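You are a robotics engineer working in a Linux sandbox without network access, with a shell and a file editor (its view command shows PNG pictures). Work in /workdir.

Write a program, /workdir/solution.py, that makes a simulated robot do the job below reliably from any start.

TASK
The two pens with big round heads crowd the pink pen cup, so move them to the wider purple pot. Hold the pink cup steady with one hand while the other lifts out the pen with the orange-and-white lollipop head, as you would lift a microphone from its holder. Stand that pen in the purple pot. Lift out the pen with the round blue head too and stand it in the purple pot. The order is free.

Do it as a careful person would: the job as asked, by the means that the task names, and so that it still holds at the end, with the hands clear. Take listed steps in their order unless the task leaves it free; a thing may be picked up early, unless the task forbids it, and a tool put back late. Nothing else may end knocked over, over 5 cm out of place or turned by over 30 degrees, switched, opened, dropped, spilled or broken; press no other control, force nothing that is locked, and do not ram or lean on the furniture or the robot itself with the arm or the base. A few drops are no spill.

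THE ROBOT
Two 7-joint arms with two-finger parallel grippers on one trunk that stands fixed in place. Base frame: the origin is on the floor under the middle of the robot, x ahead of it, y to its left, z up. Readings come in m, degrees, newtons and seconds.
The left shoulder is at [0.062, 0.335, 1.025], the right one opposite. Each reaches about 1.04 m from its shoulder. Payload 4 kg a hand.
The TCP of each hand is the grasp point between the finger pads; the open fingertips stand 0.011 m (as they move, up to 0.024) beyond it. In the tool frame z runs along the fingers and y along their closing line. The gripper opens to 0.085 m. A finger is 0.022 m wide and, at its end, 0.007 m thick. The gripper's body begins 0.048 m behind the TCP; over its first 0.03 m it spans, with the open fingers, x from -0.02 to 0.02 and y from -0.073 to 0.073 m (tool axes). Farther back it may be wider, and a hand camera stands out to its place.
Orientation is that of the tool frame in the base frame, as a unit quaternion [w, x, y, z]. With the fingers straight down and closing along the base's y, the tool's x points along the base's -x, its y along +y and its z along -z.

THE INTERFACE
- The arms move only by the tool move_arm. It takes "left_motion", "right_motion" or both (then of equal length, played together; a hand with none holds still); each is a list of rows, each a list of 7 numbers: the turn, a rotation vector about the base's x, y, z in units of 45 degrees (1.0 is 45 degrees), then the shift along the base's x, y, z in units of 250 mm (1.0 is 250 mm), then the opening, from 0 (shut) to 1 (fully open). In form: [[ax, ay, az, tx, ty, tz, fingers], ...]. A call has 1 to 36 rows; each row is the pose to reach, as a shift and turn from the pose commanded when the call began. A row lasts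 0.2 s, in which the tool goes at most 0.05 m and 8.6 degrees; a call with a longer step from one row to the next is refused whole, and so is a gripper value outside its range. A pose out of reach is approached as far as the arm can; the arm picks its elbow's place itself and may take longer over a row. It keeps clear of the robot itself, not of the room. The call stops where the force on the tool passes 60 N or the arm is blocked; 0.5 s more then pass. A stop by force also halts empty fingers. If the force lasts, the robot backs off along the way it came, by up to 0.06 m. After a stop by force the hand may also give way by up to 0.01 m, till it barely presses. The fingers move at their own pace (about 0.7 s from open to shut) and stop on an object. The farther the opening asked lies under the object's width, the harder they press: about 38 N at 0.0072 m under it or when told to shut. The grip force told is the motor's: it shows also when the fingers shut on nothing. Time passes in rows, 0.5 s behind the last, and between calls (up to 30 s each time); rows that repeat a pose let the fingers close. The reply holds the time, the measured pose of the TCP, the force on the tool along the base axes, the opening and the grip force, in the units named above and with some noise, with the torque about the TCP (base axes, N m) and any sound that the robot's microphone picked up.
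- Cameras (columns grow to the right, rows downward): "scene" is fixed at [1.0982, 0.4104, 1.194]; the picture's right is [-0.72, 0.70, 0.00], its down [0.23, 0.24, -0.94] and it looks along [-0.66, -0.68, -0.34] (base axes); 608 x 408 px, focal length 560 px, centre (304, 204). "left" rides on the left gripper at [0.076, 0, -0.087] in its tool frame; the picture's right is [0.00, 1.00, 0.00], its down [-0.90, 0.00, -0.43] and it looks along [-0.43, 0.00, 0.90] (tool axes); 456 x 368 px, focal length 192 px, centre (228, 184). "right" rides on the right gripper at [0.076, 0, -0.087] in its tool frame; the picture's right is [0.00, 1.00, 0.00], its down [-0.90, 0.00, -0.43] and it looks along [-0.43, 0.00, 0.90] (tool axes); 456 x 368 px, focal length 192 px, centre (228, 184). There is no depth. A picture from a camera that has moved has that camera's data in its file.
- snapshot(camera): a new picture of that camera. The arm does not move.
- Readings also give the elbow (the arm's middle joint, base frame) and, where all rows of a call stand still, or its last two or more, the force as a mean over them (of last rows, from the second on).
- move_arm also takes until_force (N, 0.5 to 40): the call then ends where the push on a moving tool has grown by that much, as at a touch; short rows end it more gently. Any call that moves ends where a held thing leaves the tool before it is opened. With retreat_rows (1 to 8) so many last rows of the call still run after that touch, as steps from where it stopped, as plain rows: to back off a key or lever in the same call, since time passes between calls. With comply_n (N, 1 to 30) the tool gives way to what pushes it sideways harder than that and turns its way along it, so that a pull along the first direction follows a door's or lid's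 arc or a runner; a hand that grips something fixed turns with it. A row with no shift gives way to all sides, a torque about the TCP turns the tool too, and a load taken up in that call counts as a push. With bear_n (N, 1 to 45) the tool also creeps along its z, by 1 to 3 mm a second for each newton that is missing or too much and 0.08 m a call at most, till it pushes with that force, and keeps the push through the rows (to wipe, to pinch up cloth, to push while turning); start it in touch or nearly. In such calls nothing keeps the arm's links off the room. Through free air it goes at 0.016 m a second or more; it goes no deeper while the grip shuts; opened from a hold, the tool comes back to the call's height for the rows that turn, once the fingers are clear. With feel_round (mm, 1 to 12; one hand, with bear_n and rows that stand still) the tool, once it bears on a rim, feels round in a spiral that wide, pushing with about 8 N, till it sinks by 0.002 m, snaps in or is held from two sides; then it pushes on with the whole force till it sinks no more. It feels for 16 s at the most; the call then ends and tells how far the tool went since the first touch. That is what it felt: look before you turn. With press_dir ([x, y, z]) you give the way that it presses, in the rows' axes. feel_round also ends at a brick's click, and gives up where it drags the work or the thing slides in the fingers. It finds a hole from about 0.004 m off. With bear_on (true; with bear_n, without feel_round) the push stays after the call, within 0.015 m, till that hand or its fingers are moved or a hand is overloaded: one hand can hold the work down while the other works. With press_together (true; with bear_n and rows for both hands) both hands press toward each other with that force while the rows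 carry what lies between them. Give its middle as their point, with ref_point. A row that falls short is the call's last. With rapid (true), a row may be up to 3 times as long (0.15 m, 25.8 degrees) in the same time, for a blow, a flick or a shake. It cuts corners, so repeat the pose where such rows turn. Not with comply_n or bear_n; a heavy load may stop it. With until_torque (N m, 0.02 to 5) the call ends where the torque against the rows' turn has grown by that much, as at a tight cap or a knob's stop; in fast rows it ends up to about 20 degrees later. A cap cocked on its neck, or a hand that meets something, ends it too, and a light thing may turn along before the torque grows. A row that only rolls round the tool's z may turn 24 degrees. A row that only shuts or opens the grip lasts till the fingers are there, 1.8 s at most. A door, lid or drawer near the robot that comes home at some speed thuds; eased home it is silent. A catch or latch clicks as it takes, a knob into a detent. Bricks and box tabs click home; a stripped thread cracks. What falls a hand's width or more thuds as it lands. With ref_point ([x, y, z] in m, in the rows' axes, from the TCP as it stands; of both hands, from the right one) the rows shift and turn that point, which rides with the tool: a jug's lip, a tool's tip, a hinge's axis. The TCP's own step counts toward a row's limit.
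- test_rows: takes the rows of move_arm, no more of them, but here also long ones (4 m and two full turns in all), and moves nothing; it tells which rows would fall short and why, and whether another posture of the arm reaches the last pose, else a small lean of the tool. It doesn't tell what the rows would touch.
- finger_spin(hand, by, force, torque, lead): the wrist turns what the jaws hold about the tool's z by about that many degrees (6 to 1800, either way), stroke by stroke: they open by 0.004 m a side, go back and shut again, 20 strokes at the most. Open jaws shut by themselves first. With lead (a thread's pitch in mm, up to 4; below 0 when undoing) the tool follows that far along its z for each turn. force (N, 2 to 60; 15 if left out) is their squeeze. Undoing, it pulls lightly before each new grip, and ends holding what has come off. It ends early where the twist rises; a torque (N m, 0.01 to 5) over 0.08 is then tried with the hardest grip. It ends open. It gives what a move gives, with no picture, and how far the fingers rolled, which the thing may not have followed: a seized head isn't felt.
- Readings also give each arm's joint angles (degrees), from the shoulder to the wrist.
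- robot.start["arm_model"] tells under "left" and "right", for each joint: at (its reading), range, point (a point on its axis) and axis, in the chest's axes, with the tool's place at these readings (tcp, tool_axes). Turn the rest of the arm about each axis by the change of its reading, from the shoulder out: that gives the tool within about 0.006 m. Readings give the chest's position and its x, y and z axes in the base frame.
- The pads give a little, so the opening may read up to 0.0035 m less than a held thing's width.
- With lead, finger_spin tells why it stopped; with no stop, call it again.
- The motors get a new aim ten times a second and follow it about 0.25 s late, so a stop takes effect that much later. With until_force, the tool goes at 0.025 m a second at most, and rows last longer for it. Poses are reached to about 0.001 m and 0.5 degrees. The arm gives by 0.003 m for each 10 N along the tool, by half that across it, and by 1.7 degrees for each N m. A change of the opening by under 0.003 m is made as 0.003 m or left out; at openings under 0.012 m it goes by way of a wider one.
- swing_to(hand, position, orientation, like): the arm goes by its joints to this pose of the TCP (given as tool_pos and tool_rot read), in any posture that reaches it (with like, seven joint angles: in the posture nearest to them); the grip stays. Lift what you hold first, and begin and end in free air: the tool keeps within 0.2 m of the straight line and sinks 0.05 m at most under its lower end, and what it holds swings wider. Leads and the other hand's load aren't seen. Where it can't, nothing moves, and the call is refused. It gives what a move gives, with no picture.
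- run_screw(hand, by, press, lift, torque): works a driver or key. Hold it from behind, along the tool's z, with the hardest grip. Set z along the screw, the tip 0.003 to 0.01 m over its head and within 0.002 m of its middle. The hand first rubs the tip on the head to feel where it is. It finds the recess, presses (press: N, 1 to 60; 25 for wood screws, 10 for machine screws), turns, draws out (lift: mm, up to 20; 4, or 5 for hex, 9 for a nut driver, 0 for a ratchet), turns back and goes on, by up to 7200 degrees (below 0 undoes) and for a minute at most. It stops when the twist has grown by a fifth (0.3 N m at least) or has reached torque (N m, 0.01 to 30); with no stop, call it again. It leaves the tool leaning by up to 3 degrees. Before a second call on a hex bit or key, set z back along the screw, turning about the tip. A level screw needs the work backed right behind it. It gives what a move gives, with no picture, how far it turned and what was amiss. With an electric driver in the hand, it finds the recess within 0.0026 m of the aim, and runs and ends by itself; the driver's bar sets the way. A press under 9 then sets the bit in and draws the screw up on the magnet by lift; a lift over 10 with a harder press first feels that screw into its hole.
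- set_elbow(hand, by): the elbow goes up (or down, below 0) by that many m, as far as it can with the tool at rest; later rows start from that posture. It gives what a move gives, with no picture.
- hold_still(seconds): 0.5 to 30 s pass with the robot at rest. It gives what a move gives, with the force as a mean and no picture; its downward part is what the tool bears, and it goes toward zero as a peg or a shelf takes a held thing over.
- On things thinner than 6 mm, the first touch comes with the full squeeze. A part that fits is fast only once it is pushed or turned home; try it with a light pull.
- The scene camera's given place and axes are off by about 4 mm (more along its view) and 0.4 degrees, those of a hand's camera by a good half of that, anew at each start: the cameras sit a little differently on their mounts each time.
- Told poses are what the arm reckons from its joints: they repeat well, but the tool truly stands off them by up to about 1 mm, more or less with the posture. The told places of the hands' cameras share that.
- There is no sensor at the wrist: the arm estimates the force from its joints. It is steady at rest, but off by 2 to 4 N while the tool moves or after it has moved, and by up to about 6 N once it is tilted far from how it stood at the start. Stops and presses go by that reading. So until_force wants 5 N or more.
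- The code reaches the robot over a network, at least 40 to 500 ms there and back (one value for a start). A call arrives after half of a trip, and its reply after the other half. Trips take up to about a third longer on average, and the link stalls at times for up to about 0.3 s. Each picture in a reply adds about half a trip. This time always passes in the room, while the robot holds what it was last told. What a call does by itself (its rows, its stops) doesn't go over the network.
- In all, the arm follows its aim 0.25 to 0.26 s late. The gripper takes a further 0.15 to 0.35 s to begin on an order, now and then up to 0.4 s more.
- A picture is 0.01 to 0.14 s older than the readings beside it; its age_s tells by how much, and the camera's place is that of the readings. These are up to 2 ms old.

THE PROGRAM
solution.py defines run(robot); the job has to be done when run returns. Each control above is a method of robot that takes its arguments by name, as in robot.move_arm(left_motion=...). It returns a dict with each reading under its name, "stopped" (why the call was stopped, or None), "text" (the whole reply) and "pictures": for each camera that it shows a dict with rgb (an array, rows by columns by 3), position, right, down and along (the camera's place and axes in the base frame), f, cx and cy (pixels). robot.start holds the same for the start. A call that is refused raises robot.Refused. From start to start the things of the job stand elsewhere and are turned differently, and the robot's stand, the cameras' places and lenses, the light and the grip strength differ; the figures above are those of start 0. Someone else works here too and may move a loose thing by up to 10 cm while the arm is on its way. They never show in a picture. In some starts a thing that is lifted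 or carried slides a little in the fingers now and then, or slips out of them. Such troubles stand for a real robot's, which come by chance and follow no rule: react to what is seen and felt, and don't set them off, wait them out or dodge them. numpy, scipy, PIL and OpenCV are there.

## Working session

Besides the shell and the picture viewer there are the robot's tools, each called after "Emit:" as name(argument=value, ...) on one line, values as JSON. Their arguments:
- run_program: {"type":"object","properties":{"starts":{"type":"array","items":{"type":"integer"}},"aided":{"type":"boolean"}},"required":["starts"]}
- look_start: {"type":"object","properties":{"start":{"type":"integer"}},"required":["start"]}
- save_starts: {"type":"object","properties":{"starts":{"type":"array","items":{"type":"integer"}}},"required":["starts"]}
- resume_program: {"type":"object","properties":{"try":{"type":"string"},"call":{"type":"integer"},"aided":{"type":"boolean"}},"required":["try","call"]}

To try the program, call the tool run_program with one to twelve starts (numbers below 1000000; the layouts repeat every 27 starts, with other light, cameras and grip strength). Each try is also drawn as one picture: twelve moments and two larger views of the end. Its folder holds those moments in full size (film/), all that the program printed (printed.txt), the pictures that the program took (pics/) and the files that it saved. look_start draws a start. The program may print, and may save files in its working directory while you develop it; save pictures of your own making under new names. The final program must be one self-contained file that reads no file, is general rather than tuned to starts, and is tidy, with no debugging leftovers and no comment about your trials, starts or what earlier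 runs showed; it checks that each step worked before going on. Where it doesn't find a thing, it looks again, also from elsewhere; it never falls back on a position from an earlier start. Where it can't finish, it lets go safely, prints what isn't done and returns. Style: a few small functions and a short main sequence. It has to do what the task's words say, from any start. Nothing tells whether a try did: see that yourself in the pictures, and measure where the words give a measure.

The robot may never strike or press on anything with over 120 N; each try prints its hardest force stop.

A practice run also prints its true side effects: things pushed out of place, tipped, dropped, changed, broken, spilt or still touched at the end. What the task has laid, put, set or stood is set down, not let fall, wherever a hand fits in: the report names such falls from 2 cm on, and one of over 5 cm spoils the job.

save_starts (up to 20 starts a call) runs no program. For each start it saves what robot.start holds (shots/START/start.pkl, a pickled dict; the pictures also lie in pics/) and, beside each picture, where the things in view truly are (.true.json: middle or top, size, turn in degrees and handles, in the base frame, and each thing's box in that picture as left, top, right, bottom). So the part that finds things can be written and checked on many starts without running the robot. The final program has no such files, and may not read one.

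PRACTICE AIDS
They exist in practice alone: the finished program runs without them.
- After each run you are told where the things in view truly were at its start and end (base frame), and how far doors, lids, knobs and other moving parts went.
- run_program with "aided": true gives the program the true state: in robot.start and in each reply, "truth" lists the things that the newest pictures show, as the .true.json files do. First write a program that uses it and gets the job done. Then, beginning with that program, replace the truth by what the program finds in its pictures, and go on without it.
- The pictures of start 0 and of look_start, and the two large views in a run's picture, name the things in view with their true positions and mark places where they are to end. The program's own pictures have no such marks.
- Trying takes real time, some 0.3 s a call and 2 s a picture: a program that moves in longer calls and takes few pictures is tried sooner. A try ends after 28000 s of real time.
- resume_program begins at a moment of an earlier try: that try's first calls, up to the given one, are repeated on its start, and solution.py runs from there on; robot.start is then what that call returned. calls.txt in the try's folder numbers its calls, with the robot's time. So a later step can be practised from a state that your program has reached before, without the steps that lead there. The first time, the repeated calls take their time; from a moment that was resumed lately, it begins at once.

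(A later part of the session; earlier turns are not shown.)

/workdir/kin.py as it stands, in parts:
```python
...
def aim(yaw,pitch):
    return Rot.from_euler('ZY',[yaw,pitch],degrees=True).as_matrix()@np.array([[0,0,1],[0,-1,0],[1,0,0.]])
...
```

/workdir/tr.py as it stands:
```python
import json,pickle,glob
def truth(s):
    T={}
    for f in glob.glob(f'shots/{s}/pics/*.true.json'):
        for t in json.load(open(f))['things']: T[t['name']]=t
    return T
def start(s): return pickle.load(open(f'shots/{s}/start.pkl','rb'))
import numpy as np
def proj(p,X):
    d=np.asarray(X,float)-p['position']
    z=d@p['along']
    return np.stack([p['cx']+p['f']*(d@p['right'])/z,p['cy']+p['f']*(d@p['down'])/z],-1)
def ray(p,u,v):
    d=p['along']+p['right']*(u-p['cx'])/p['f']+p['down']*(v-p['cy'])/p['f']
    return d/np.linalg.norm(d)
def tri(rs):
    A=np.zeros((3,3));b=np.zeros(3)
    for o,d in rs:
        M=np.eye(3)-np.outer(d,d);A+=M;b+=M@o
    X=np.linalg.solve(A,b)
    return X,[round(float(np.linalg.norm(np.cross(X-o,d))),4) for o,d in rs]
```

View /workdir/pics/z.png

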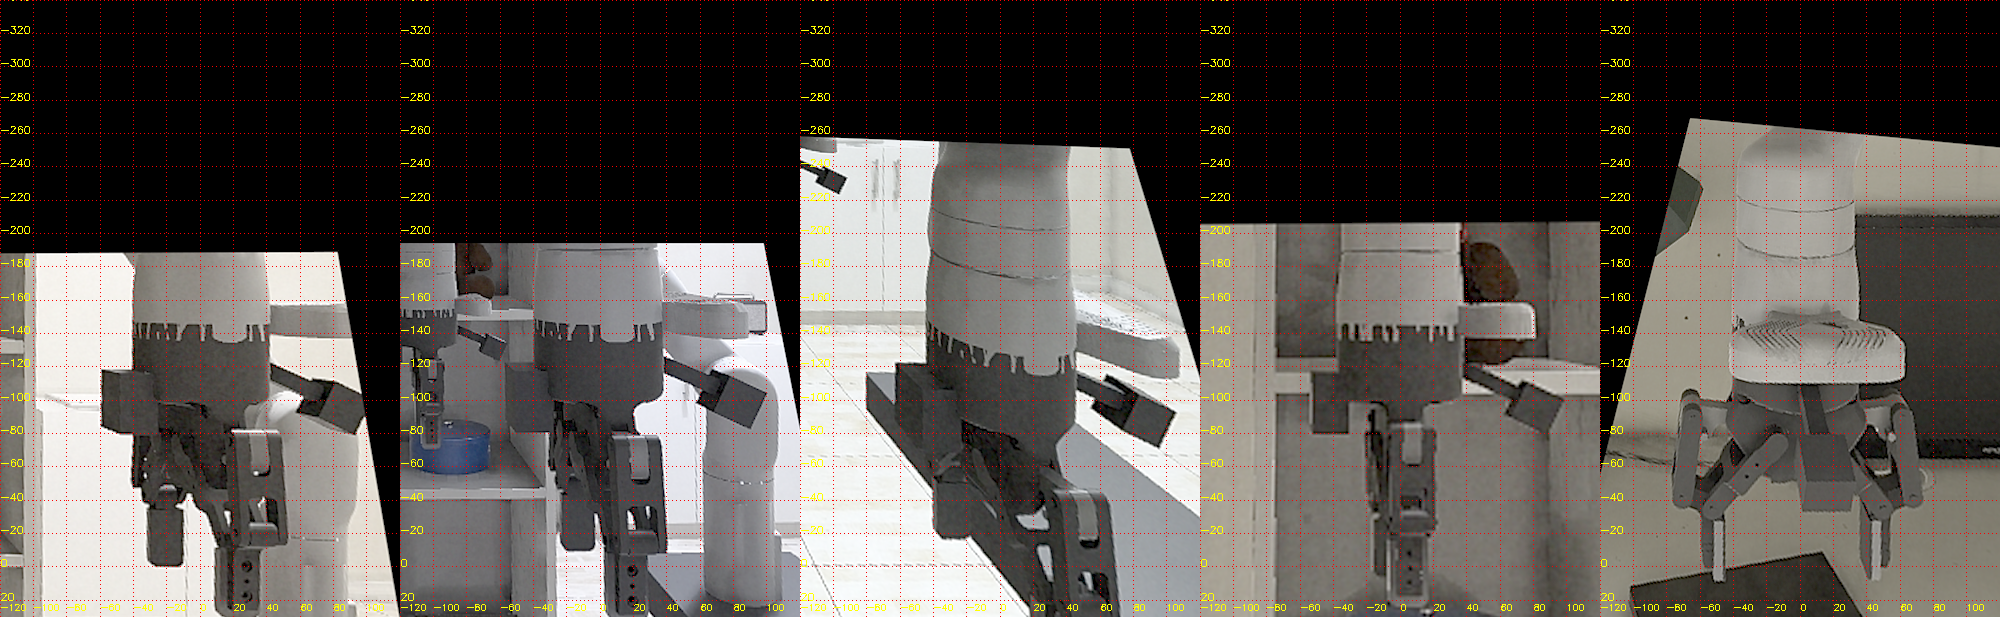

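```bash
cd /workdir; cat > geo.py <<'E'
from kin import *
import itertools
def boxes(w):
    h=w/2; tip=np.sqrt(.057**2-(h-.006)**2)-.033
    B=[]
    for s in (1,-1):
        B+=[((-.011,s*h,tip-.04),(.011,s*(h+.009),tip)),((-.02,s*(h+.002),-.05),(.02,s*(h+.032),tip-.036)),((-.02,0,-.1),(.02,s*max(.066,h+.031),-.045))]
    B+=[((-.04,-.04,-.34),(.04,.04,-.095)),((.03,-.016,-.118),(.097,.016,-.08)),((.03,-.046,-.16),(.08,.046,-.135)),((-.056,-.02,-.118),(-.03,.02,-.08))]
    B=np.array(B);return B.mean(1),np.abs(B[:,1]-B[:,0])/2
def clear(p,R,w,O):
    c,h=boxes(w);q=np.abs(((O[:,:3]-p)@R)[:,None]-c)-h
    return ((np.linalg.norm(np.maximum(q,0),axis=2)+np.minimum(q.max(2),0)).min(1)-O[:,3]).min()
def pts(p,R,w):
    c,h=boxes(w);g=np.array(list(itertools.product(np.linspace(-1,1,5),repeat=3)))
    P=(c[:,None]+h[:,None]*g).reshape(-1,3)@R.T+p;return np.c_[P,np.zeros(len(P))]
def rod(a,b,r): return np.c_[np.linspace(a,b,25),np.full(25,r)]
def aim3(y,p,r): return aim(y,p)@Rot.from_euler('z',r,degrees=True).as_matrix()
lol=np.array([-.0211,-.0268,.8856]);blu=np.array([.0239,-.0162,.890])
thin=np.vstack([rod([-.008,.004,.733],[-.0238,.0124,.889],.0045),rod([-.002,.008,.733],[-.0045,.0246,.878],.005)])
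if __name__=='__main__':
  for name,head,r,O in [('lol',lol,.0165,np.vstack([thin,[[*blu,.014]]])),('lol noblue',lol,.0165,thin),('blue',blu,.014,thin),('blue first',blu,.014,np.vstack([thin,[[*lol,.0165]]]))]:
    for ry in (60,75,90):
        R=aim(ry,7);H=pts(np.array([0,0,.79])-.008*R[:,2],R,.056)
        print(name,'right yaw',ry, 'lowest',H[:,2].min().round(3))
        for pt in (25,35,45):
            row=[]
            for y in range(-80,21,10):
                L=aim(y,pt);p=head-.011*L[:,2];w=2*r+.011
                row.append('%d:%3.0f/%3.0f'%(y,1000*clear(p,L,w,O),1000*clear(p,L,w,H)))
            print('  ',pt,'  '.join(row))
E
python3 geo.py
```

```text
lol right yaw 60 lowest 0.745
   25 -80:  1/ 13  -70: -0/ 11  -60: -3/ 10  -50: -4/ 10  -40: -7/ 10  -30: -3/ 10  -20:  0/  2  -10:  2/ -5  0:  3/-12  10:  2/-12  20:  2/-13
   35 -80:  1/ 14  -70:  1/ 12  -60: -1/ 11  -50: -4/ 10  -40: -3/ 11  -30: -3/  9  -20:  0/  2  -10:  2/ -5  0:  3/-10  10:  3/-10  20:  2/-10
   45 -80:  1/ 14  -70:  1/ 12  -60: -1/ 11  -50: -4/ 11  -40: -1/ 11  -30: -2/  9  -20:  0/  2  -10:  2/ -3  0:  3/ -4  10:  3/ -4  20:  2/ -5
lol right yaw 75 lowest 0.745
   25 -80:  1/ 25  -70: -0/ 21  -60: -3/ 16  -50: -4/ 13  -40: -7/ 12  -30: -3/ 12  -20:  0/ 13  -10:  2/ 13  0:  3/  5  10:  2/ -3  20:  2/-10
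   35 -80:  1/ 25  -70:  1/ 21  -60: -1/ 17  -50: -4/ 14  -40: -3/ 13  -30: -3/ 13  -20:  0/ 13  -10:  2/ 12  0:  3/  5  10:  3/ -2  20:  2/ -9
   45 -80:  1/ 26  -70:  1/ 22  -60: -1/ 17  -50: -4/ 13  -40: -1/ 13  -30: -2/ 13  -20:  0/ 13  -10:  2/ 11  0:  3/  5  10:  3/ -1  20:  2/ -6
lol right yaw 90 lowest 0.745
   25 -80:  1/ 39  -70: -0/ 35  -60: -3/ 31  -50: -4/ 27  -40: -7/ 22  -30: -3/ 18  -20:  0/ 16  -10:  2/ 17  0:  3/ 18  10:  2/ 16  20:  2/  7
   35 -80:  1/ 39  -70:  1/ 35  -60: -1/ 31  -50: -4/ 27  -40: -3/ 22  -30: -3/ 18  -20:  0/ 17  -10:  2/ 17  0:  3/ 18  10:  3/ 15  20:  2/  6
   45 -80:  1/ 39  -70:  1/ 36  -60: -1/ 32  -50: -4/ 27  -40: -1/ 22  -30: -2/ 19  -20:  0/ 17  -10:  2/ 17  0:  3/ 18  10:  3/ 13  20:  2/  6
lol noblue right yaw 60 lowest 0.745
   25 -80:  2/ 13  -70: -0/ 11  -60: -3/ 10  -50: -4/ 10  -40: -7/ 10  -30: -3/ 10  -20:  0/  2  -10:  2/ -5  0:  3/-12  10:  2/-12  20:  2/-13
   35 -80:  9/ 14  -70:  6/ 12  -60:  2/ 11  -50: -4/ 10  -40: -3/ 11  -30: -3/  9  -20:  0/  2  -10:  2/ -5  0:  3/-10  10:  3/-10  20:  2/-10
   45 -80: 14/ 14  -70:  9/ 12  -60:  3/ 11  -50: -4/ 11  -40: -1/ 11  -30: -2/  9  -20:  0/  2  -10:  2/ -3  0:  3/ -4  10:  3/ -4  20:  2/ -5
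lol noblue right yaw 75 lowest 0.745
   25 -80:  2/ 25  -70: -0/ 21  -60: -3/ 16  -50: -4/ 13  -40: -7/ 12  -30: -3/ 12  -20:  0/ 13  -10:  2/ 13  0:  3/  5  10:  2/ -3  20:  2/-10
   35 -80:  9/ 25  -70:  6/ 21  -60:  2/ 17  -50: -4/ 14  -40: -3/ 13  -30: -3/ 13  -20:  0/ 13  -10:  2/ 12  0:  3/  5  10:  3/ -2  20:  2/ -9
   45 -80: 14/ 26  -70:  9/ 22  -60:  3/ 17  -50: -4/ 13  -40: -1/ 13  -30: -2/ 13  -20:  0/ 13  -10:  2/ 11  0:  3/  5  10:  3/ -1  20:  2/ -6
lol noblue right yaw 90 lowest 0.745
   25 -80:  2/ 39  -70: -0/ 35  -60: -3/ 31  -50: -4/ 27  -40: -7/ 22  -30: -3/ 18  -20:  0/ 16  -10:  2/ 17  0:  3/ 18  10:  2/ 16  20:  2/  7
   35 -80:  9/ 39  -70:  6/ 35  -60:  2/ 31  -50: -4/ 27  -40: -3/ 22  -30: -3/ 18  -20:  0/ 17  -10:  2/ 17  0:  3/ 18  10:  3/ 15  20:  2/  6
   45 -80: 14/ 39  -70:  9/ 36  -60:  3/ 32  -50: -4/ 27  -40: -1/ 22  -30: -2/ 19  -20:  0/ 17  -10:  2/ 17  0:  3/ 18  10:  3/ 13  20:  2/  6
blue right yaw 60 lowest 0.745
   25 -80: -8/ 44  -70: -5/ 42  -60: -3/ 40  -50:  0/ 33  -40:  3/ 27  -30:  3/ 14  -20:  3/  1  -10: -1/ -1  0: -3/ -1  10: -6/ -2  20: -9/ -2
   35 -80: -3/ 43  -70:  1/ 42  -60:  4/ 39  -50:  7/ 33  -40: 12/ 27  -30: 11/ 17  -20:  8/  9  -10:  5/  8  0:  4/  6  10:  0/  7  20: -4/  7
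   45 -80:  2/ 44  -70:  7/ 43  -60: 11/ 38  -50: 14/ 33  -40: 19/ 27  -30: 15/ 22  -20: 13/ 16  -10: 11/ 12  0: 10/ 11  10:  6/ 15  20:  1/ 17
blue right yaw 75 lowest 0.745
   25 -80: -8/ 40  -70: -5/ 38  -60: -3/ 35  -50:  0/ 35  -40:  3/ 29  -30:  3/ 22  -20:  3/ 17  -10: -1/  9  0: -3/ -1  10: -6/ -3  20: -9/ -4
   35 -80: -3/ 40  -70:  1/ 37  -60:  4/ 35  -50:  7/ 35  -40: 12/ 29  -30: 11/ 22  -20:  8/ 17  -10:  5/ 11  0:  4/  5  10:  0/  0  20: -4/  1
   45 -80:  2/ 40  -70:  7/ 38  -60: 11/ 36  -50: 14/ 35  -40: 19/ 29  -30: 15/ 23  -20: 13/ 17  -10: 11/ 12  0: 10/  7  10:  6/  4  20:  1/  8
blue right yaw 90 lowest 0.745
   25 -80: -8/ 40  -70: -5/ 36  -60: -3/ 32  -50:  0/ 30  -40:  3/ 28  -30:  3/ 26  -20:  3/ 19  -10: -1/ 13  0: -3/  8  10: -6/ -0  20: -9/ -5
   35 -80: -3/ 39  -70:  1/ 35  -60:  4/ 32  -50:  7/ 30  -40: 12/ 28  -30: 11/ 26  -20:  8/ 19  -10:  5/ 13  0:  4/  8  10:  0/  1  20: -4/ -1
   45 -80:  2/ 39  -70:  7/ 36  -60: 11/ 32  -50: 14/ 30  -40: 19/ 28  -30: 15/ 26  -20: 13/ 19  -10: 11/ 13  0: 10/  8  10:  6/  3  20:  1/ -0
blue first right yaw 60 lowest 0.745
   25 -80: -8/ 44  -70: -5/ 42  -60: -3/ 40  -50: -9/ 33  -40:-15/ 27  -30:-18/ 14  -20:-16/  1  -10:-13/ -1  0: -5/ -1  10: -6/ -2  20: -9/ -2
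   35 -80: -3/ 43  -70:  1/ 42  -60: -1/ 39  -50: -6/ 33  -40:-12/ 27  -30:-14/ 17  -20:-11/  9  -10: -8/  8  0: -2/  6  10:  0/  7  20: -4/  7
   45 -80:  1/ 44  -70:  1/ 43  -60: -1/ 38  -50: -3/ 33  -40: -8/ 27  -30: -9/ 22  -20: -6/ 16  -10: -3/ 12  0:  2/ 11  10:  6/ 15  20:  1/ 17
blue first right yaw 75 lowest 0.745
   25 -80: -8/ 40  -70: -5/ 38  -60: -3/ 35  -50: -9/ 35  -40:-15/ 29  -30:-18/ 22  -20:-16/ 17  -10:-13/  9  0: -5/ -1  10: -6/ -3  20: -9/ -4
   35 -80: -3/ 40  -70:  1/ 37  -60: -1/ 35  -50: -6/ 35  -40:-12/ 29  -30:-14/ 22  -20:-11/ 17  -10: -8/ 11  0: -2/  5  10:  0/  0  20: -4/  1
   45 -80:  1/ 40  -70:  1/ 38  -60: -1/ 36  -50: -3/ 35  -40: -8/ 29  -30: -9/ 23  -20: -6/ 17  -10: -3/ 12  0:  2/  7  10:  6/  4  20:  1/  8
blue first right yaw 90 lowest 0.745
   25 -80: -8/ 40  -70: -5/ 36  -60: -3/ 32  -50: -9/ 30  -40:-15/ 28  -30:-18/ 26  -20:-16/ 19  -10:-13/ 13  0: -5/  8  10: -6/ -0  20: -9/ -5
   35 -80: -3/ 39  -70:  1/ 35  -60: -1/ 32  -50: -6/ 30  -40:-12/ 28  -30:-14/ 26  -20:-11/ 19  -10: -8/ 13  0: -2/  8  10:  0/  1  20: -4/ -1
   45 -80:  1/ 39  -70:  1/ 36  -60: -1/ 32  -50: -3/ 30  -40: -8/ 28  -30: -9/ 26  -20: -6/ 19  -10: -3/ 13  0:  2/  8  10:  6/  3  20:  1/ -0
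```

```bash
cd /workdir; cat > lib0.py <<'E'
import numpy as np, pickle
from scipy.spatial.transform import Rotation as Rot
np.set_printoptions(precision=4,suppress=True)
UP=np.array([0,0,1.])
def aim(yaw,pitch):
    return Rot.from_euler('ZY',[yaw,pitch],degrees=True).as_matrix()@np.array([[0,0,1],[0,-1,0],[1,0,0.]])
class Hand:
    shots=[]
    def __init__(s,robot,side):
        s.robot,s.side=robot,side; s.read(robot.start); s.asked=.085
    def read(s,r):
        s.r=r; s.pos=np.array(r[s.side+'_tool_pos']); s.rot=Rot.from_quat(r[s.side+'_tool_rot'],scalar_first=True).as_matrix(); s.gap=r[s.side+'_opening']
        return r
    def log(s,tag):
        r=s.r;print('%6.1f'%r['time'],tag,s.side,s.pos,'gap',s.gap,r[s.side+'_finger_force'],'F',r[s.side+'_force'],'q',r[s.side+'_joint angles'],'el',r[s.side+'_elbow'],r['stopped'])
    def move(s,pos=None,rot=None,gap=None,step=.04,tag='',**k):
        d=np.zeros(3) if pos is None else np.array(pos)-s.pos
        w=np.zeros(3) if rot is None else Rot.from_matrix(rot@s.rot.T).as_rotvec(degrees=True)
        if gap is not None: s.asked=gap
        n=int(np.clip(np.ceil(max(np.linalg.norm(d)/step,np.linalg.norm(w)/8)),1,36))
        rows=[[*(w*t/45),*(d*t/.25),s.asked/.085] for t in np.arange(1,n+1)/n]
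        s.read(s.robot.move_arm(**{s.side+'_motion':rows},**k)); s.log(tag); return s.r
    def swing(s,pos,rot,like):
        s.read(s.robot.swing_to(hand=s.side,position=list(pos),orientation=list(Rot.from_matrix(rot).as_quat(scalar_first=True)),like=like)); s.log('swing')
def snap(robot,cam,tag):
    r=robot.snapshot(camera=cam); Hand.shots.append((tag,cam,r['pictures'][cam],r.get('truth')))
    pickle.dump(Hand.shots,open('shots.pkl','wb')); return r
def show(r,tag):
    for t in r.get('truth') or []:
        if 'pen' in t['name']: print('    ',tag,t['name'],t['centre'],t['yaw'],t['tilt'],t['foot_top_z'])
E
cat lib0.py > solution.py; cat >> solution.py <<'E'
def run(robot):
    L,R=Hand(robot,'left'),Hand(robot,'right')
    T={t['name']:np.array(t['centre']) for t in robot.start['truth']}
    L.swing((.55,.16,1.02),aim(-20,42),[8,9,-11,122,8,5,-6])
    R.swing((.55,-.26,1.02),aim(35,42),[-62,27,-75,118,14,14,21])
    print(R.r['text'])
    for c in ('left','right','scene'):
        r=snap(robot,c,'look'); T.update({t['name']:np.array(t['centre']) for t in r['truth']})
    print(r['text'],list(r))
    show(r,'look')
    cup=T['pink pen cup']*[1,1,0]; pot=T['pen pot']*[1,1,0]
    A=aim(80,12); g=cup+UP*.79-.006*A[:,2]
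    R.move(g-.10*A[:,2]+UP*.10,A,tag='pre'); print(R.r['text'],list(R.r['pictures'])); snap(robot,'right','pre')
    B=aim(-5,35); lol=cup+[-.0211,-.0268,.8856]
    L.move(lol-.10*B[:,2],B,tag='prepick'); snap(robot,'left','prepick')
    R.move(g-.07*A[:,2],tag='pre2'); snap(robot,'right','pre2')
    R.move(g,step=.015,tag='at cup')
    for w in (.062,.058,.0545): R.move(gap=w,tag='grip')
    snap(robot,'right','hold')
    for head,dia,B,side in ((lol,.033,B,1),(cup+[.0239,-.0162,.890],.028,aim(-30,35),-1)):
        p=head-.011*B[:,2]
        L.move(p-.05*B[:,2]+UP*.08,B,dia+.012,tag='over')
        L.move(p-.05*B[:,2],B,dia+.012,tag='near'); show(snap(robot,'left','near'),'near')
        L.move(p,step=.01,tag='at'); snap(robot,'left','at'); snap(robot,'scene','at')
        L.move(gap=dia-.008,tag='grip'); show(snap(robot,'left','grip'),'grip')
        L.move(p+UP*.18,step=.02,tag='lift'); show(snap(robot,'left','lift'),'lift'); snap(robot,'right','lift'); snap(robot,'scene','lift')
        ax=(head-cup)*[1,1,0]*.7
        q=pot+p-head+ax+UP*head[2]
        L.move(q+UP*.18,step=.03,tag='over pot'); show(snap(robot,'left','overpot'),'overpot')
        L.move(q+UP*.02,step=.02,tag='in pot'); snap(robot,'right','inpot')
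        L.move(q-UP*.006,step=.003,until_force=6,tag='down'); show(snap(robot,'left','down'),'down')
        L.move(gap=dia+.015,tag='open'); show(snap(robot,'left','open'),'open')
        L.move(L.pos-.06*B[:,2]+UP*.04,step=.015,tag='back'); show(snap(robot,'left','back'),'back'); snap(robot,'scene','back')
        L.move(L.pos+UP*.06)
    R.move(gap=.085); R.move(g-.08*A[:,2],step=.02); R.move(R.pos+UP*.1)
    robot.hold_still(seconds=5); show(snap(robot,'left','end'),'end')
E
```

```text
(no output)
```

Emit:
run_program(starts=[0], aided=true)

```text
start 0: the program ran to its end; ended at 100 s after 69 calls; force stops 0; side effects: none; picture: runs/003_start0/film.png
truly, at the start (base frame, m): pink pen cup middle [0.8, -0.13, 0.784], turned -90.0 degrees; lollipop pen middle [0.79, -0.143, 0.817], turned -93.0 degrees; pen pot middle [0.723, 0.018, 0.779], turned 100.0 degrees; blue topper pen middle [0.815, -0.141, 0.818], turned -91.0 degrees; lilac pen middle [0.784, -0.122, 0.813], turned -90.0 degrees; bookmark ribbon middle [0.643, -0.463, 0.716]; white pen middle [0.797, -0.113, 0.807], turned -90.0 degrees
truly, at the end (base frame, m): pink pen cup middle [0.8, -0.13, 0.784], turned -90.0 degrees; lollipop pen middle [0.71, 0.011, 0.804], turned -47.0 degrees; pen pot middle [0.723, 0.018, 0.779], turned 100.0 degrees; blue topper pen middle [0.732, 0.004, 0.805], turned -102.0 degrees; lilac pen middle [0.785, -0.12, 0.813], turned -86.0 degrees; white pen middle [0.796, -0.113, 0.807], turned -87.0 degrees; notebook cover middle [0.833, -0.402, 0.748], turned to -0.0 degrees (shut 0.0, open 182.0); black notebook middle [0.833, -0.402, 0.738], turned -103.0 degrees; bookmark ribbon middle [0.643, -0.463, 0.716]; wooden hanger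 middle [0.773, 0.321, 0.736], turned 158.0 degrees
truly, parts that move: notebook cover turns from 0 (shut) to 182 (open) degrees: -0 at the start, -0 to -0 on the way, -0 at the end
     down pen pot [0.723, 0.018, 0.779] 100.0 0 [0.73, 0.828]
     down blue topper pen [0.732, 0.013, 0.819] -92.0 4 [0.733, 0.905]
     down lilac pen [0.785, -0.12, 0.812] -86.0 7 [0.733, 0.892]
     down white pen [0.796, -0.113, 0.807] -87.0 7 [0.733, 0.881]
  83.2 open left [0.7327 0.0113 0.8939] gap 0.0429 0.1 F [-2.8, -2.1, 0.2] q [6.7, 49.1, -25.4, 96.6, -16.5, -19.1, 34.6] el [0.3752, 0.299, 1.3029] None
     open pink pen cup [0.8, -0.13, 0.784] -90.0 0 [0.73, 0.838]
     open lollipop pen [0.71, 0.011, 0.804] -47.0 35 [0.725, 0.884]
     open pen pot [0.723, 0.018, 0.779] 100.0 0 [0.73, 0.828]
     open blue topper pen [0.732, 0.004, 0.805] -102.0 34 [0.725, 0.885]
     open lilac pen [0.785, -0.12, 0.812] -86.0 7 [0.733, 0.892]
     open white pen [0.796, -0.113, 0.807] -87.0 7 [0.733, 0.881]
  85.6 back left [0.6897 0.0366 0.9638] gap 0.0429 0.2 F [-2.2, -1.0, -0.5] q [4.6, 36.7, -25.4, 104.0, -18.6, -13.8, 33.0] el [0.309, 0.316, 1.364] None
     back pink pen cup [0.8, -0.13, 0.784] -90.0 0 [0.73, 0.838]
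     back lollipop pen [0.71, 0.011, 0.804] -47.0 35 [0.725, 0.884]
     back pen pot [0.723, 0.018, 0.779] 100.0 0 [0.73, 0.828]
     back blue topper pen [0.732, 0.004, 0.805] -102.0 34 [0.725, 0.885]
     back lilac pen [0.785, -0.12, 0.812] -86.0 7 [0.733, 0.892]
     back white pen [0.796, -0.113, 0.807] -87.0 7 [0.733, 0.881]
  88.6  left [0.6904 0.0345 0.9901] gap 0.0429 0.0 F [-0.4, -0.5, -0.1] q [6.3, 33.5, -23.0, 102.3, -20.1, -9.4, 32.6] el [0.2898, 0.3108, 1.3768] stopped in row 2 (left hand): the arm was blocked (upper arm on something outside); the commanded pose is now the measured one
  90.2  right [ 0.7989 -0.1363  0.791 ] gap 0.0851 0.0 F [-0.6, -0.5, 1.4] q [-18.6, 106.4, -97.3, 25.3, 22.4, 71.3, 98.4] el [0.44, -0.471, 0.9121] None
  91.8  right [ 0.7852 -0.2127  0.8075] gap 0.0851 0.0 F [-1.5, -1.8, 1.8] q [-25.4, 104.8, -95.7, 26.3, 21.6, 77.1, 98.4] el [0.423, -0.5171, 0.923] None
  93.2  right [ 0.7851 -0.2134  0.9073] gap 0.0851 0.2 F [-1.2, 0.0, 2.9] q [-28.7, 97.3, -96.7, 34.6, 21.5, 74.3, 88.8] el [0.4209, -0.5419, 0.978] None
     end pink pen cup [0.8, -0.13, 0.784] -90.0 0 [0.73, 0.838]
     end lollipop pen [0.71, 0.011, 0.804] -47.0 35 [0.725, 0.884]
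     end pen pot [0.723, 0.018, 0.779] 100.0 0 [0.73, 0.828]
     end blue topper pen [0.732, 0.004, 0.805] -102.0 34 [0.725, 0.885]
     end lilac pen [0.785, -0.12, 0.813] -86.0 7 [0.733, 0.892]
     end white pen [0.796, -0.113, 0.807] -87.0 7 [0.733, 0.881]
```

```bash
cd /workdir; grep -v -E "lilac|white pen|pen pot|pink pen|^(left|right|chest)[_ ]" runs/003_start0/printed.txt | cut -c1-290; ls runs/003_start0 runs/003_start0/pics | head -30
```

```text
   8.3 swing left [0.5506 0.1598 1.0202] gap 0.0851 0.0 F [-1.5, -1.7, -0.9] q [10.5, 8.4, -8.6, 124.7, 1.2, -1.1, 0.5] el [0.1209, 0.3238, 1.441] None
  14.9 swing right [ 0.5499 -0.2599  1.0201] gap 0.0851 0.1 F [-2.0, -1.1, -0.5] q [-67.8, 30.6, -78.1, 120.5, 14.5, 11.2, 24.9] el [0.1291, -0.5279, 1.3901] None
time: 14.9
taken ['stopped', 'text', 'taken', 'truth', 'pictures']
     look lollipop pen [0.79, -0.143, 0.817] -93.0 14 [0.728, 0.905]
     look blue topper pen [0.815, -0.141, 0.818] -91.0 7 [0.732, 0.905]
  18.7 pre right [ 0.7819 -0.2323  0.9117] gap 0.0851 0.0 F [-1.3, -0.8, 2.5] q [-29.7, 97.1, -97.1, 33.3, 21.4, 76.9, 89.3] el [0.4169, -0.5479, 0.979] None
time: 18.7
  22.9 prepick left [ 0.6965 -0.1482  0.9432] gap 0.0851 0.0 F [-1.9, -1.0, 0.4] q [77.1, 64.0, 63.2, 71.7, -31.9, 23.0, -28.9] el [0.154, -0.0388, 1.2039] None
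  24.9 pre2 right [ 0.7873 -0.2031  0.8057] gap 0.0851 0.1 F [-1.7, 0.1, 2.5] q [-24.6, 104.9, -95.2, 26.2, 20.8, 76.3, 98.6] el [0.4259, -0.511, 0.9231] None
  27.1 at cup right [ 0.7991 -0.1359  0.7912] gap 0.0851 0.0 F [-1.1, -1.4, 2.4] q [-18.6, 106.4, -97.5, 25.3, 22.5, 71.3, 98.4] el [0.4401, -0.4709, 0.9121] None
  28.6 grip right [ 0.7989 -0.1359  0.7912] gap 0.0624 0.0 F [-1.3, -1.3, 2.4] q [-18.6, 106.4, -97.5, 25.5, 22.5, 71.2, 98.3] el [0.4401, -0.4709, 0.9121] None
  30.0 grip right [ 0.7989 -0.136   0.7912] gap 0.0579 0.0 F [-1.2, -1.3, 2.4] q [-18.6, 106.4, -97.5, 25.5, 22.5, 71.2, 98.3] el [0.4401, -0.4709, 0.9121] None
  31.5 grip right [ 0.7989 -0.1362  0.7912] gap 0.0563 18.2 F [-1.1, -1.4, 2.3] q [-18.7, 106.4, -97.4, 25.5, 22.5, 71.2, 98.3] el [0.44, -0.4721, 0.9119] None
  34.3 over left [ 0.7296 -0.1531  0.9996] gap 0.0451 0.0 F [-2.6, -0.9, -0.5] q [72.2, 62.5, 65.3, 61.0, -31.8, 32.1, -27.5] el [0.1839, -0.025, 1.2139] None
  35.7 near left [ 0.7285 -0.153   0.9206] gap 0.0451 0.1 F [-0.9, -1.2, 0.1] q [72.6, 67.8, 62.2, 65.7, -33.3, 23.6, -29.0] el [0.1861, -0.041, 1.178] None
     near lollipop pen [0.79, -0.143, 0.817] -93.0 14 [0.728, 0.905]
     near blue topper pen [0.815, -0.141, 0.818] -91.0 7 [0.732, 0.905]
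  38.1 at left [ 0.7704 -0.1554  0.892 ] gap 0.0451 0.0 F [-2.4, -1.2, 0.4] q [66.4, 72.5, 60.9, 56.7, -33.7, 25.1, -30.2] el [0.2289, -0.036, 1.146] None
  41.0 grip left [ 0.77   -0.1559  0.8921] gap 0.0326 29.5 F [-2.5, -1.0, 0.1] q [66.5, 72.5, 60.9, 56.8, -33.7, 25.0, -30.2] el [0.2289, -0.036, 1.146] None
     grip lollipop pen [0.791, -0.143, 0.817] -91.0 15 [0.728, 0.905]
     grip blue topper pen [0.815, -0.141, 0.818] -92.0 7 [0.732, 0.905]
  44.2 lift left [ 0.7704 -0.1553  1.0723] gap 0.0326 29.5 F [-2.3, -2.0, -0.6] q [63.1, 61.1, 65.1, 42.6, -30.1, 45.2, -28.1] el [0.236, 0.0029, 1.2228] None
     lift lollipop pen [0.791, -0.143, 0.997] -91.0 15 [0.908, 1.085]
     lift blue topper pen [0.815, -0.141, 0.818] -92.0 7 [0.732, 0.905]
  47.4 over pot left [ 0.6988 -0.0011  1.0713] gap 0.0326 29.2 F [-1.7, -1.0, -0.1] q [72.8, 40.3, 60.5, 87.3, -29.4, 18.9, -7.4] el [0.15, 0.0691, 1.342] None
     overpot lollipop pen [0.718, 0.012, 0.996] -92.0 15 [0.908, 1.085]
     overpot blue topper pen [0.815, -0.141, 0.818] -92.0 7 [0.732, 0.905]
  50.4 in pot left [0.6996 0.0008 0.9122] gap 0.0326 29.5 F [-3.6, -1.5, 1.5] q [63.1, 49.2, 41.1, 97.1, -32.7, -5.2, -7.3] el [0.2111, 0.0471, 1.297] None
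  53.4 down left [ 0.7001 -0.0013  0.8915] gap 0.0326 29.5 F [-3.2, -1.7, 6.4] q [62.2, 51.3, 39.2, 97.3, -32.9, -8.0, -8.0] el [0.22, 0.0408, 1.285] None
     down lollipop pen [0.719, 0.012, 0.816] -92.0 15 [0.728, 0.905]
     down blue topper pen [0.815, -0.141, 0.818] -92.0 7 [0.732, 0.905]
  55.8 open left [ 0.7    -0.0012  0.8914] gap 0.048 0.0 F [-1.8, -1.3, -0.1] q [62.3, 51.3, 39.2, 97.4, -32.9, -8.1, -8.0] el [0.2201, 0.0399, 1.2849] None
     open lollipop pen [0.712, 0.009, 0.804] -46.0 36 [0.724, 0.883]
     open blue topper pen [0.815, -0.141, 0.818] -92.0 7 [0.732, 0.905]
  58.2 back left [0.6501 0.0039 0.9607] gap 0.048 0.1 F [-1.7, -1.7, -0.3] q [73.6, 43.0, 50.3, 103.8, -34.0, -2.0, -6.5] el [0.149, 0.0532, 1.329] None
     back lollipop pen [0.712, 0.009, 0.804] -46.0 36 [0.724, 0.883]
     back blue topper pen [0.815, -0.14, 0.818] -92.0 7 [0.732, 0.905]
  60.3  left [0.6501 0.0039 1.021 ] gap 0.048 0.1 F [-1.2, -2.2, 0.3] q [78.9, 39.9, 59.9, 100.2, -32.5, 8.1, -6.3] el [0.1209, 0.0631, 1.3439] None
  62.2 over left [ 0.7812 -0.1211  1.0046] gap 0.04 0.1 F [-1.4, -0.6, -1.4] q [39.7, 47.7, 13.9, 66.5, -25.1, 12.6, 16.0] el [0.3039, 0.1349, 1.3071] None
  63.4 near left [ 0.7803 -0.1218  0.9259] gap 0.04 0.1 F [-2.3, -1.9, 0.6] q [34.8, 52.9, 4.3, 71.1, -24.3, 1.1, 20.0] el [0.339, 0.1431, 1.278] None
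     near lollipop pen [0.712, 0.009, 0.804] -46.0 36 [0.724, 0.883]
     near blue topper pen [0.815, -0.14, 0.818] -92.0 7 [0.732, 0.905]
  65.8 at left [ 0.8156 -0.1418  0.8949] gap 0.04 0.1 F [-2.0, -1.4, -1.2] q [35.5, 60.5, 7.0, 60.0, -24.9, 5.2, 18.5] el [0.3618, 0.122, 1.2311] None
  68.2 grip left [ 0.8158 -0.1417  0.8948] gap 0.0275 29.5 F [-2.3, -0.9, -1.3] q [35.4, 60.5, 7.0, 60.0, -24.9, 5.2, 18.5] el [0.3618, 0.122, 1.2311] None
     grip lollipop pen [0.712, 0.009, 0.804] -46.0 36 [0.724, 0.883]
     grip blue topper pen [0.815, -0.141, 0.818] -92.0 7 [0.732, 0.905]
  71.4 lift left [ 0.8159 -0.1412  1.0771] gap 0.0275 29.5 F [-0.7, -1.1, -2.0] q [39.7, 51.1, 20.4, 46.5, -24.7, 30.0, 10.4] el [0.317, 0.1251, 1.2869] None
     lift lollipop pen [0.712, 0.009, 0.804] -46.0 36 [0.724, 0.883]
     lift blue topper pen [0.815, -0.14, 1.0] -92.0 7 [0.914, 1.087]
  74.8 over pot left [ 0.7467 -0.0128  1.0745] gap 0.0275 29.1 F [-0.8, -1.6, -1.0] q [25.1, 32.6, 1.0, 81.6, -27.4, 11.9, 29.9] el [0.2679, 0.239, 1.3789] stopped in row 6 (left hand): the arm was blocked (upper arm on something outside); the commanded pose is now the measured one
     overpot lollipop pen [0.712, 0.009, 0.804] -46.0 36 [0.724, 0.883]
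     overpot blue topper pen [0.746, -0.012, 1.0] -92.0 4 [0.913, 1.086]
  77.8 in pot left [0.7315 0.0103 0.9172] gap 0.0275 29.4 F [-2.3, -1.8, 1.8] q [7.9, 46.0, -23.8, 96.0, -19.0, -15.6, 35.2] el [0.3587, 0.295, 1.319] None
  80.8 down left [0.7328 0.0109 0.894 ] gap 0.0275 29.8 F [-3.1, -3.1, 5.4] q [6.8, 49.1, -25.3, 96.6, -16.6, -19.0, 34.7] el [0.3741, 0.2979, 1.3029] None
     down lollipop pen [0.71, 0.011, 0.804] -47.0 35 [0.725, 0.884]
     down blue topper pen [0.732, 0.013, 0.819] -92.0 4 [0.733, 0.905]
  83.2 open left [0.7327 0.0113 0.8939] gap 0.0429 0.1 F [-2.8, -2.1, 0.2] q [6.7, 49.1, -25.4, 96.6, -16.5, -19.1, 34.6] el [0.3752, 0.299, 1.3029] None
     open lollipop pen [0.71, 0.011, 0.804] -47.0 35 [0.725, 0.884]
     open blue topper pen [0.732, 0.004, 0.805] -102.0 34 [0.725, 0.885]
  85.6 back left [0.6897 0.0366 0.9638] gap 0.0429 0.2 F [-2.2, -1.0, -0.5] q [4.6, 36.7, -25.4, 104.0, -18.6, -13.8, 33.0] el [0.309, 0.316, 1.364] None
     back lollipop pen [0.71, 0.011, 0.804] -47.0 35 [0.725, 0.884]
     back blue topper pen [0.732, 0.004, 0.805] -102.0 34 [0.725, 0.885]
  88.6  left [0.6904 0.0345 0.9901] gap 0.0429 0.0 F [-0.4, -0.5, -0.1] q [6.3, 33.5, -23.0, 102.3, -20.1, -9.4, 32.6] el [0.2898, 0.3108, 1.3768] stopped in row 2 (left hand): the arm was blocked (upper arm on something outside); the commanded pose is now the measured one
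  90.2  right [ 0.7989 -0.1363  0.791 ] gap 0.0851 0.0 F [-0.6, -0.5, 1.4] q [-18.6, 106.4, -97.3, 25.3, 22.4, 71.3, 98.4] el [0.44, -0.471, 0.9121] None
  91.8  right [ 0.7852 -0.2127  0.8075] gap 0.0851 0.0 F [-1.5, -1.8, 1.8] q [-25.4, 104.8, -95.7, 26.3, 21.6, 77.1, 98.4] el [0.423, -0.5171, 0.923] None
  93.2  right [ 0.7851 -0.2134  0.9073] gap 0.0851 0.2 F [-1.2, 0.0, 2.9] q [-28.7, 97.3, -96.7, 34.6, 21.5, 74.3, 88.8] el [0.4209, -0.5419, 0.978] None
     end lollipop pen [0.71, 0.011, 0.804] -47.0 35 [0.725, 0.884]
     end blue topper pen [0.732, 0.004, 0.805] -102.0 34 [0.725, 0.885]
runs/003_start0:
calls.txt
film
film.png
pics
printed.txt
shots.pkl
solution.py

runs/003_start0/pics:
000_left.json
000_left.png
000_right.json
000_right.png
000_scene.json
000_scene.png
005_left.json
005_left.png
006_right.json
006_right.png
007_scene.json
007_scene.png
009_right.json
009_right.png
012_left.json
012_left.png
014_right.json
014_right.png
020_right.json
020_right.png
```

View /workdir/runs/003_start0/film.png

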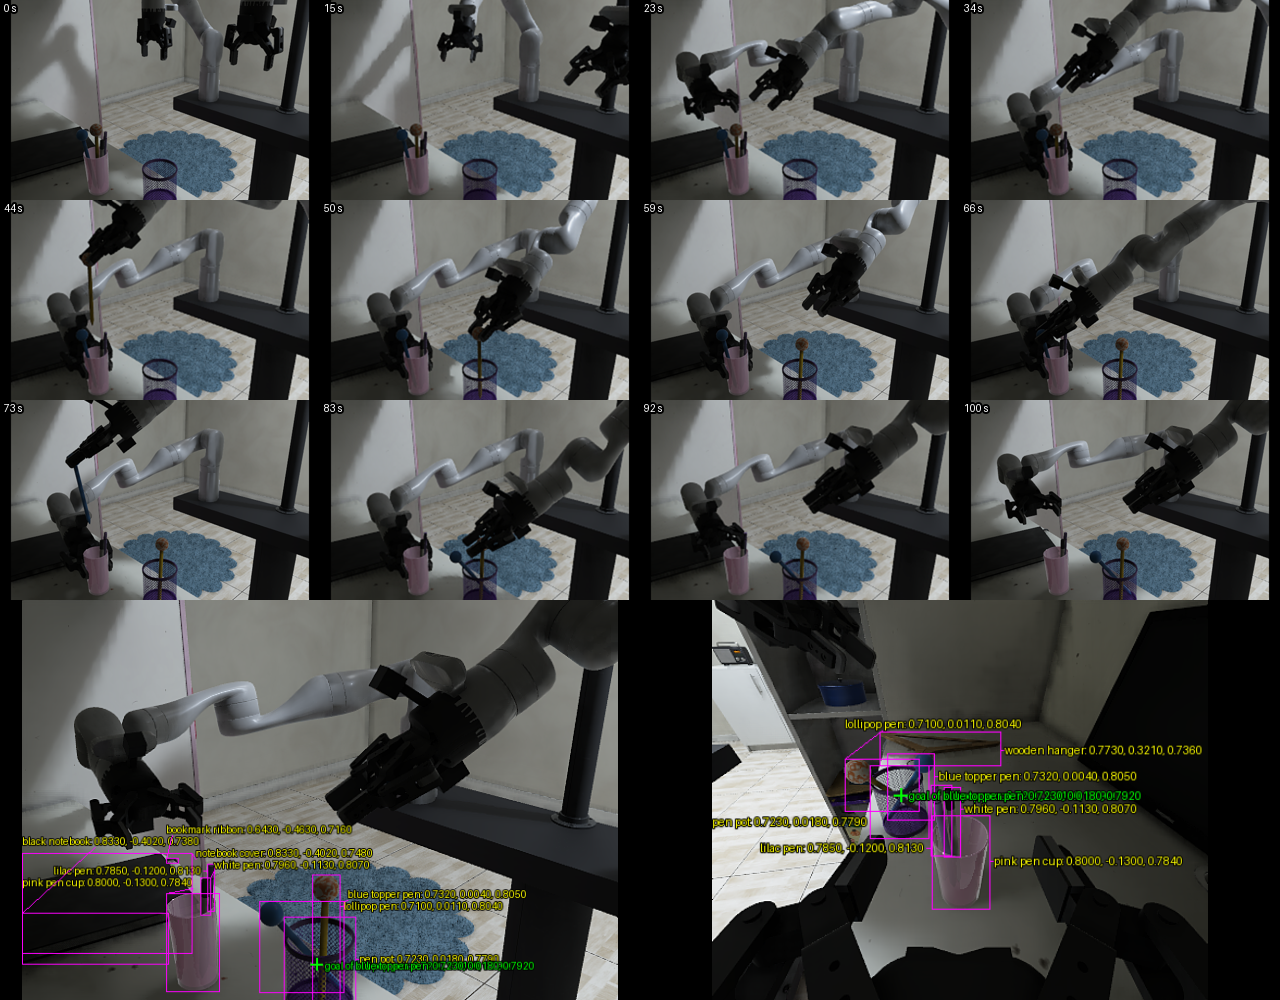

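Emit:
save_starts(starts=[27,29,42,43,46,70,97,124,36,37,41,31])

```text
shots/27: start.pkl, pics/000_scene.true.json, pics/000_right.true.json, pics/000_left.true.json
shots/29: start.pkl, pics/000_scene.true.json, pics/000_right.true.json, pics/000_left.true.json
shots/42: start.pkl, pics/000_scene.true.json, pics/000_right.true.json, pics/000_left.true.json
shots/43: start.pkl, pics/000_scene.true.json, pics/000_right.true.json, pics/000_left.true.json
shots/46: start.pkl, pics/000_scene.true.json, pics/000_right.true.json, pics/000_left.true.json
shots/70: start.pkl, pics/000_scene.true.json, pics/000_right.true.json, pics/000_left.true.json
shots/97: start.pkl, pics/000_scene.true.json, pics/000_right.true.json, pics/000_left.true.json
shots/124: start.pkl, pics/000_scene.true.json, pics/000_right.true.json, pics/000_left.true.json
shots/36: start.pkl, pics/000_scene.true.json, pics/000_right.true.json, pics/000_left.true.json
shots/37: start.pkl, pics/000_scene.true.json, pics/000_right.true.json, pics/000_left.true.json
shots/41: start.pkl, pics/000_scene.true.json, pics/000_right.true.json, pics/000_left.true.json
shots/31: start.pkl, pics/000_scene.true.json, pics/000_right.true.json, pics/000_left.true.json
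```

```bash
cd /workdir; python3 -c "
from tr import *
np.set_printoptions(precision=3,suppress=True)
for s in [0,27,2,29,15,42,16,43,70,97,124,19,46,9,36,10,37,14,41,4,31]:
    d=start(s);T=truth(s);print(s,d['left_tool_pos'],d['left_joint angles'],d['right_joint angles'],T['pink pen cup']['centre'],T['pen pot']['centre'],d['pictures']['scene']['position'])
def off(s):
    c=truth(s)['pink pen cup']['centre']; return np.array([c[0],c[1],0])
def T(obs): return tri([(start(s)['pictures']['scene']['position']-off(s),ray(start(s)['pictures']['scene'],u,v)) for s,u,v in obs])
print('shelf board front-near corner',T([(3,212,199),(12,57,248),(13,88,235),(23,55,250),(18,338,165),(15,252,147),(26,122,184)]))
print('shelf board far corner',T([(3,335,198),(12,168,234),(13,200,229),(23,173,232),(18,449,178),(15,369,156),(26,302,186)]))
"
python3 -c "
import pickle,numpy as np,cv2
from PIL import Image
S=pickle.load(open('runs/003_start0/shots.pkl','rb'))
ims=[]
for t,c,p,_ in S:
    if c!='scene':
        im=(255*(p['rgb']/255.)**.7).astype('uint8');cv2.putText(im,t+' '+c,(5,15),0,.5,(255,255,0));ims.append(im)
print(len(ims));ims=[ims[i] for i in [0,1,2,3,5,6,8,9,10,11,12,15]]
Image.fromarray(np.vstack([np.hstack(ims[i*4:i*4+4]) for i in range(3)])).save('pics/z.png')
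"
```

```text
0 [0.4538, 0.0724, 1.0392] [24.8, 23.5, -12.6, 78.6, 5.1, 78.5, 142.6] [-36.5, 37.5, -78.7, 90.0, 36.9, 83.0, 135.4] [0.8, -0.13, 0.784] [0.723, 0.018, 0.779] [1.098 0.41  1.194]
27 [0.4319, 0.1588, 1.0577] [-22.9, 37.5, -85.8, 86.6, 37.4, 90.1, 118.3] [43.6, 32.0, 74.9, 90.7, -31.2, 81.4, -146.1] [0.8, -0.13, 0.784] [0.723, 0.018, 0.779] [ 0.981 -0.693  1.345]
2 [0.4951, 0.2246, 1.0462] [53.2, 27.5, 63.2, 84.3, -24.6, 83.1, -169.7] [-37.5, 37.6, -79.5, 90.5, 37.2, 83.2, 135.4] [0.8, -0.03, 0.784] [0.762, 0.065, 0.779] [ 0.163 -0.574  1.141]
29 [0.3518, 0.1321, 1.0187] [6.7, 10.3, -32.0, 102.2, 5.8, 69.2, 139.7] [-31.0, 21.7, -67.1, 99.2, 20.9, 73.1, 139.0] [0.8, -0.03, 0.784] [0.762, 0.065, 0.779] [-0.021 -0.682  1.619]
15 [0.4408, 0.131, 1.053] [69.7, 24.5, 63.7, 86.6, 157.9, -82.5, -5.1] [-49.0, 39.0, -88.7, 96.2, 39.2, 84.3, 136.2] [0.75, -0.13, 0.784] [0.688, 0.024, 0.779] [ 0.715 -0.723  1.347]
42 [0.3562, 0.1205, 1.0191] [23.8, 10.0, -13.3, 101.0, 2.4, 69.3, 142.2] [-41.6, 39.3, -84.6, 92.5, 39.4, 84.6, 134.3] [0.75, -0.13, 0.784] [0.688, 0.024, 0.779] [ 0.64  -0.73   1.338]
16 [0.4459, 0.1141, 1.0898] [164.2, -47.9, 79.6, 78.6, 49.2, 105.3, 107.4] [-9.0, 16.7, -39.7, 96.2, 11.2, 71.0, 146.8] [0.8, -0.08, 0.784] [0.99, 0.035, 0.779] [ 0.28  -0.651  1.208]
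43 [0.4235, 0.1783, 1.0192] [-0.7, 15.8, -29.9, 95.4, 8.3, 70.9, 149.0] [-18.1, 22.5, -57.0, 94.7, 19.6, 73.5, 137.4] [0.8, -0.08, 0.784] [0.99, 0.035, 0.779] [ 0.916 -0.761  1.18 ]
70 [0.5258, 0.1395, 1.0192] [-5.3, 36.6, -51.6, 73.5, 28.1, 82.6, 136.0] [-12.9, 17.1, -44.2, 96.8, 12.5, 71.2, 146.0] [0.8, -0.08, 0.784] [0.99, 0.035, 0.779] [ 0.575 -0.756  1.276]
97 [0.5278, 0.1297, 1.0192] [-1.3, 35.5, -45.6, 72.3, 24.9, 82.0, 137.9] [-29.9, 34.6, -69.9, 87.3, 32.7, 80.9, 138.1] [0.8, -0.08, 0.784] [0.99, 0.035, 0.779] [ 0.976 -0.748  1.285]
124 [0.4213, 0.1835, 1.019] [-5.7, 16.3, -35.7, 96.0, 9.9, 71.0, 147.9] [-39.9, 33.7, -75.9, 92.3, 33.2, 80.3, 140.4] [0.8, -0.08, 0.784] [0.99, 0.035, 0.779] [ 1.083 -0.742  1.297]
19 [0.4249, 0.1756, 1.086] [-108.3, -41.9, -78.0, 84.6, -41.9, 102.0, -156.0] [148.2, -45.1, 87.7, 81.4, 45.7, 97.7, 126.2] [0.75, -0.08, 0.784] [0.942, 0.133, 0.779] [0.167 0.541 1.195]
46 [0.4948, 0.2251, 1.0193] [-28.2, 41.4, -78.6, 84.9, 40.6, 86.3, 130.1] [3.2, 7.9, -32.6, 104.5, 4.7, 68.7, 142.9] [0.75, -0.08, 0.784] [0.942, 0.133, 0.779] [ 0.954 -0.684  1.236]
9 [0.5174, 0.1662, 1.019] [-16.6, 44.4, -74.9, 77.0, 42.5, 89.0, 126.4] [-54.1, 37.5, -89.8, 98.6, 37.9, 83.1, 139.1] [0.7, -0.13, 0.784] [0.616, 0.064, 0.779] [-0.099 -0.928  1.209]
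36 [0.5239, 0.1433, 1.0193] [-3.4, 34.3, -45.7, 74.3, 24.0, 81.0, 139.3] [-32.0, 50.2, -103.5, 98.7, 48.6, 94.6, 106.6] [0.7, -0.13, 0.784] [0.616, 0.064, 0.779] [ 0.869 -0.65   1.153]
10 [0.5317, 0.113, 1.0711] [2.4, 35.7, -46.1, 61.8, 24.8, 91.6, 138.1] [-49.5, 38.0, -87.7, 96.4, 38.3, 83.5, 137.4] [0.7, -0.13, 0.784] [0.593, 0.044, 0.779] [ 0.051 -0.911  1.531]
37 [0.4347, 0.1507, 1.0193] [-18.0, 58.5, -106.6, 91.0, 57.3, 103.6, 98.3] [-45.2, 36.8, -83.5, 94.4, 37.0, 82.6, 137.7] [0.7, -0.13, 0.784] [0.593, 0.044, 0.779] [ 0.843 -0.7    1.214]
14 [0.536, 0.0908, 1.0189] [11.1, 35.2, -29.7, 66.9, 16.7, 82.0, 141.4] [24.5, 35.1, 65.1, 80.8, -31.7, 83.8, -140.1] [0.7, -0.13, 0.784] [0.588, -0.117, 0.779] [ 0.062 -0.521  1.368]
41 [0.4537, 0.0776, 1.072] [-5.2, 49.7, -93.9, 73.0, 51.6, 103.9, 105.9] [-36.7, 37.4, -78.8, 90.1, 37.0, 83.1, 135.5] [0.7, -0.13, 0.784] [0.588, -0.117, 0.779] [-0.178 -1.021  1.808]
4 [0.3527, 0.1309, 1.0185] [13.6, 9.7, -23.8, 102.1, 4.2, 69.1, 141.3] [30.6, 11.2, -6.9, 99.4, 1.5, 69.6, 142.2] [0.75, 0.02, 0.784] [0.921, 0.043, 0.779] [ 0.092 -0.768  1.572]
31 [0.428, 0.1681, 1.0675] [77.4, 28.6, 84.9, 89.6, -28.5, 87.9, -172.1] [2.0, 7.0, -32.5, 105.6, 4.0, 68.6, 144.3] [0.75, 0.02, 0.784] [0.921, 0.043, 0.779] [0.227 0.535 1.4  ]
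shelf board front-near corner (array([-0.494,  0.624,  0.81 ]), [0.035, 0.0221, 0.0287, 0.0154, 0.0495, 0.0471, 0.1205])
shelf board far corner (array([-0.171,  0.674,  0.801]), [0.0071, 0.0112, 0.0142, 0.0241, 0.0089, 0.0231, 0.0097])
27
```

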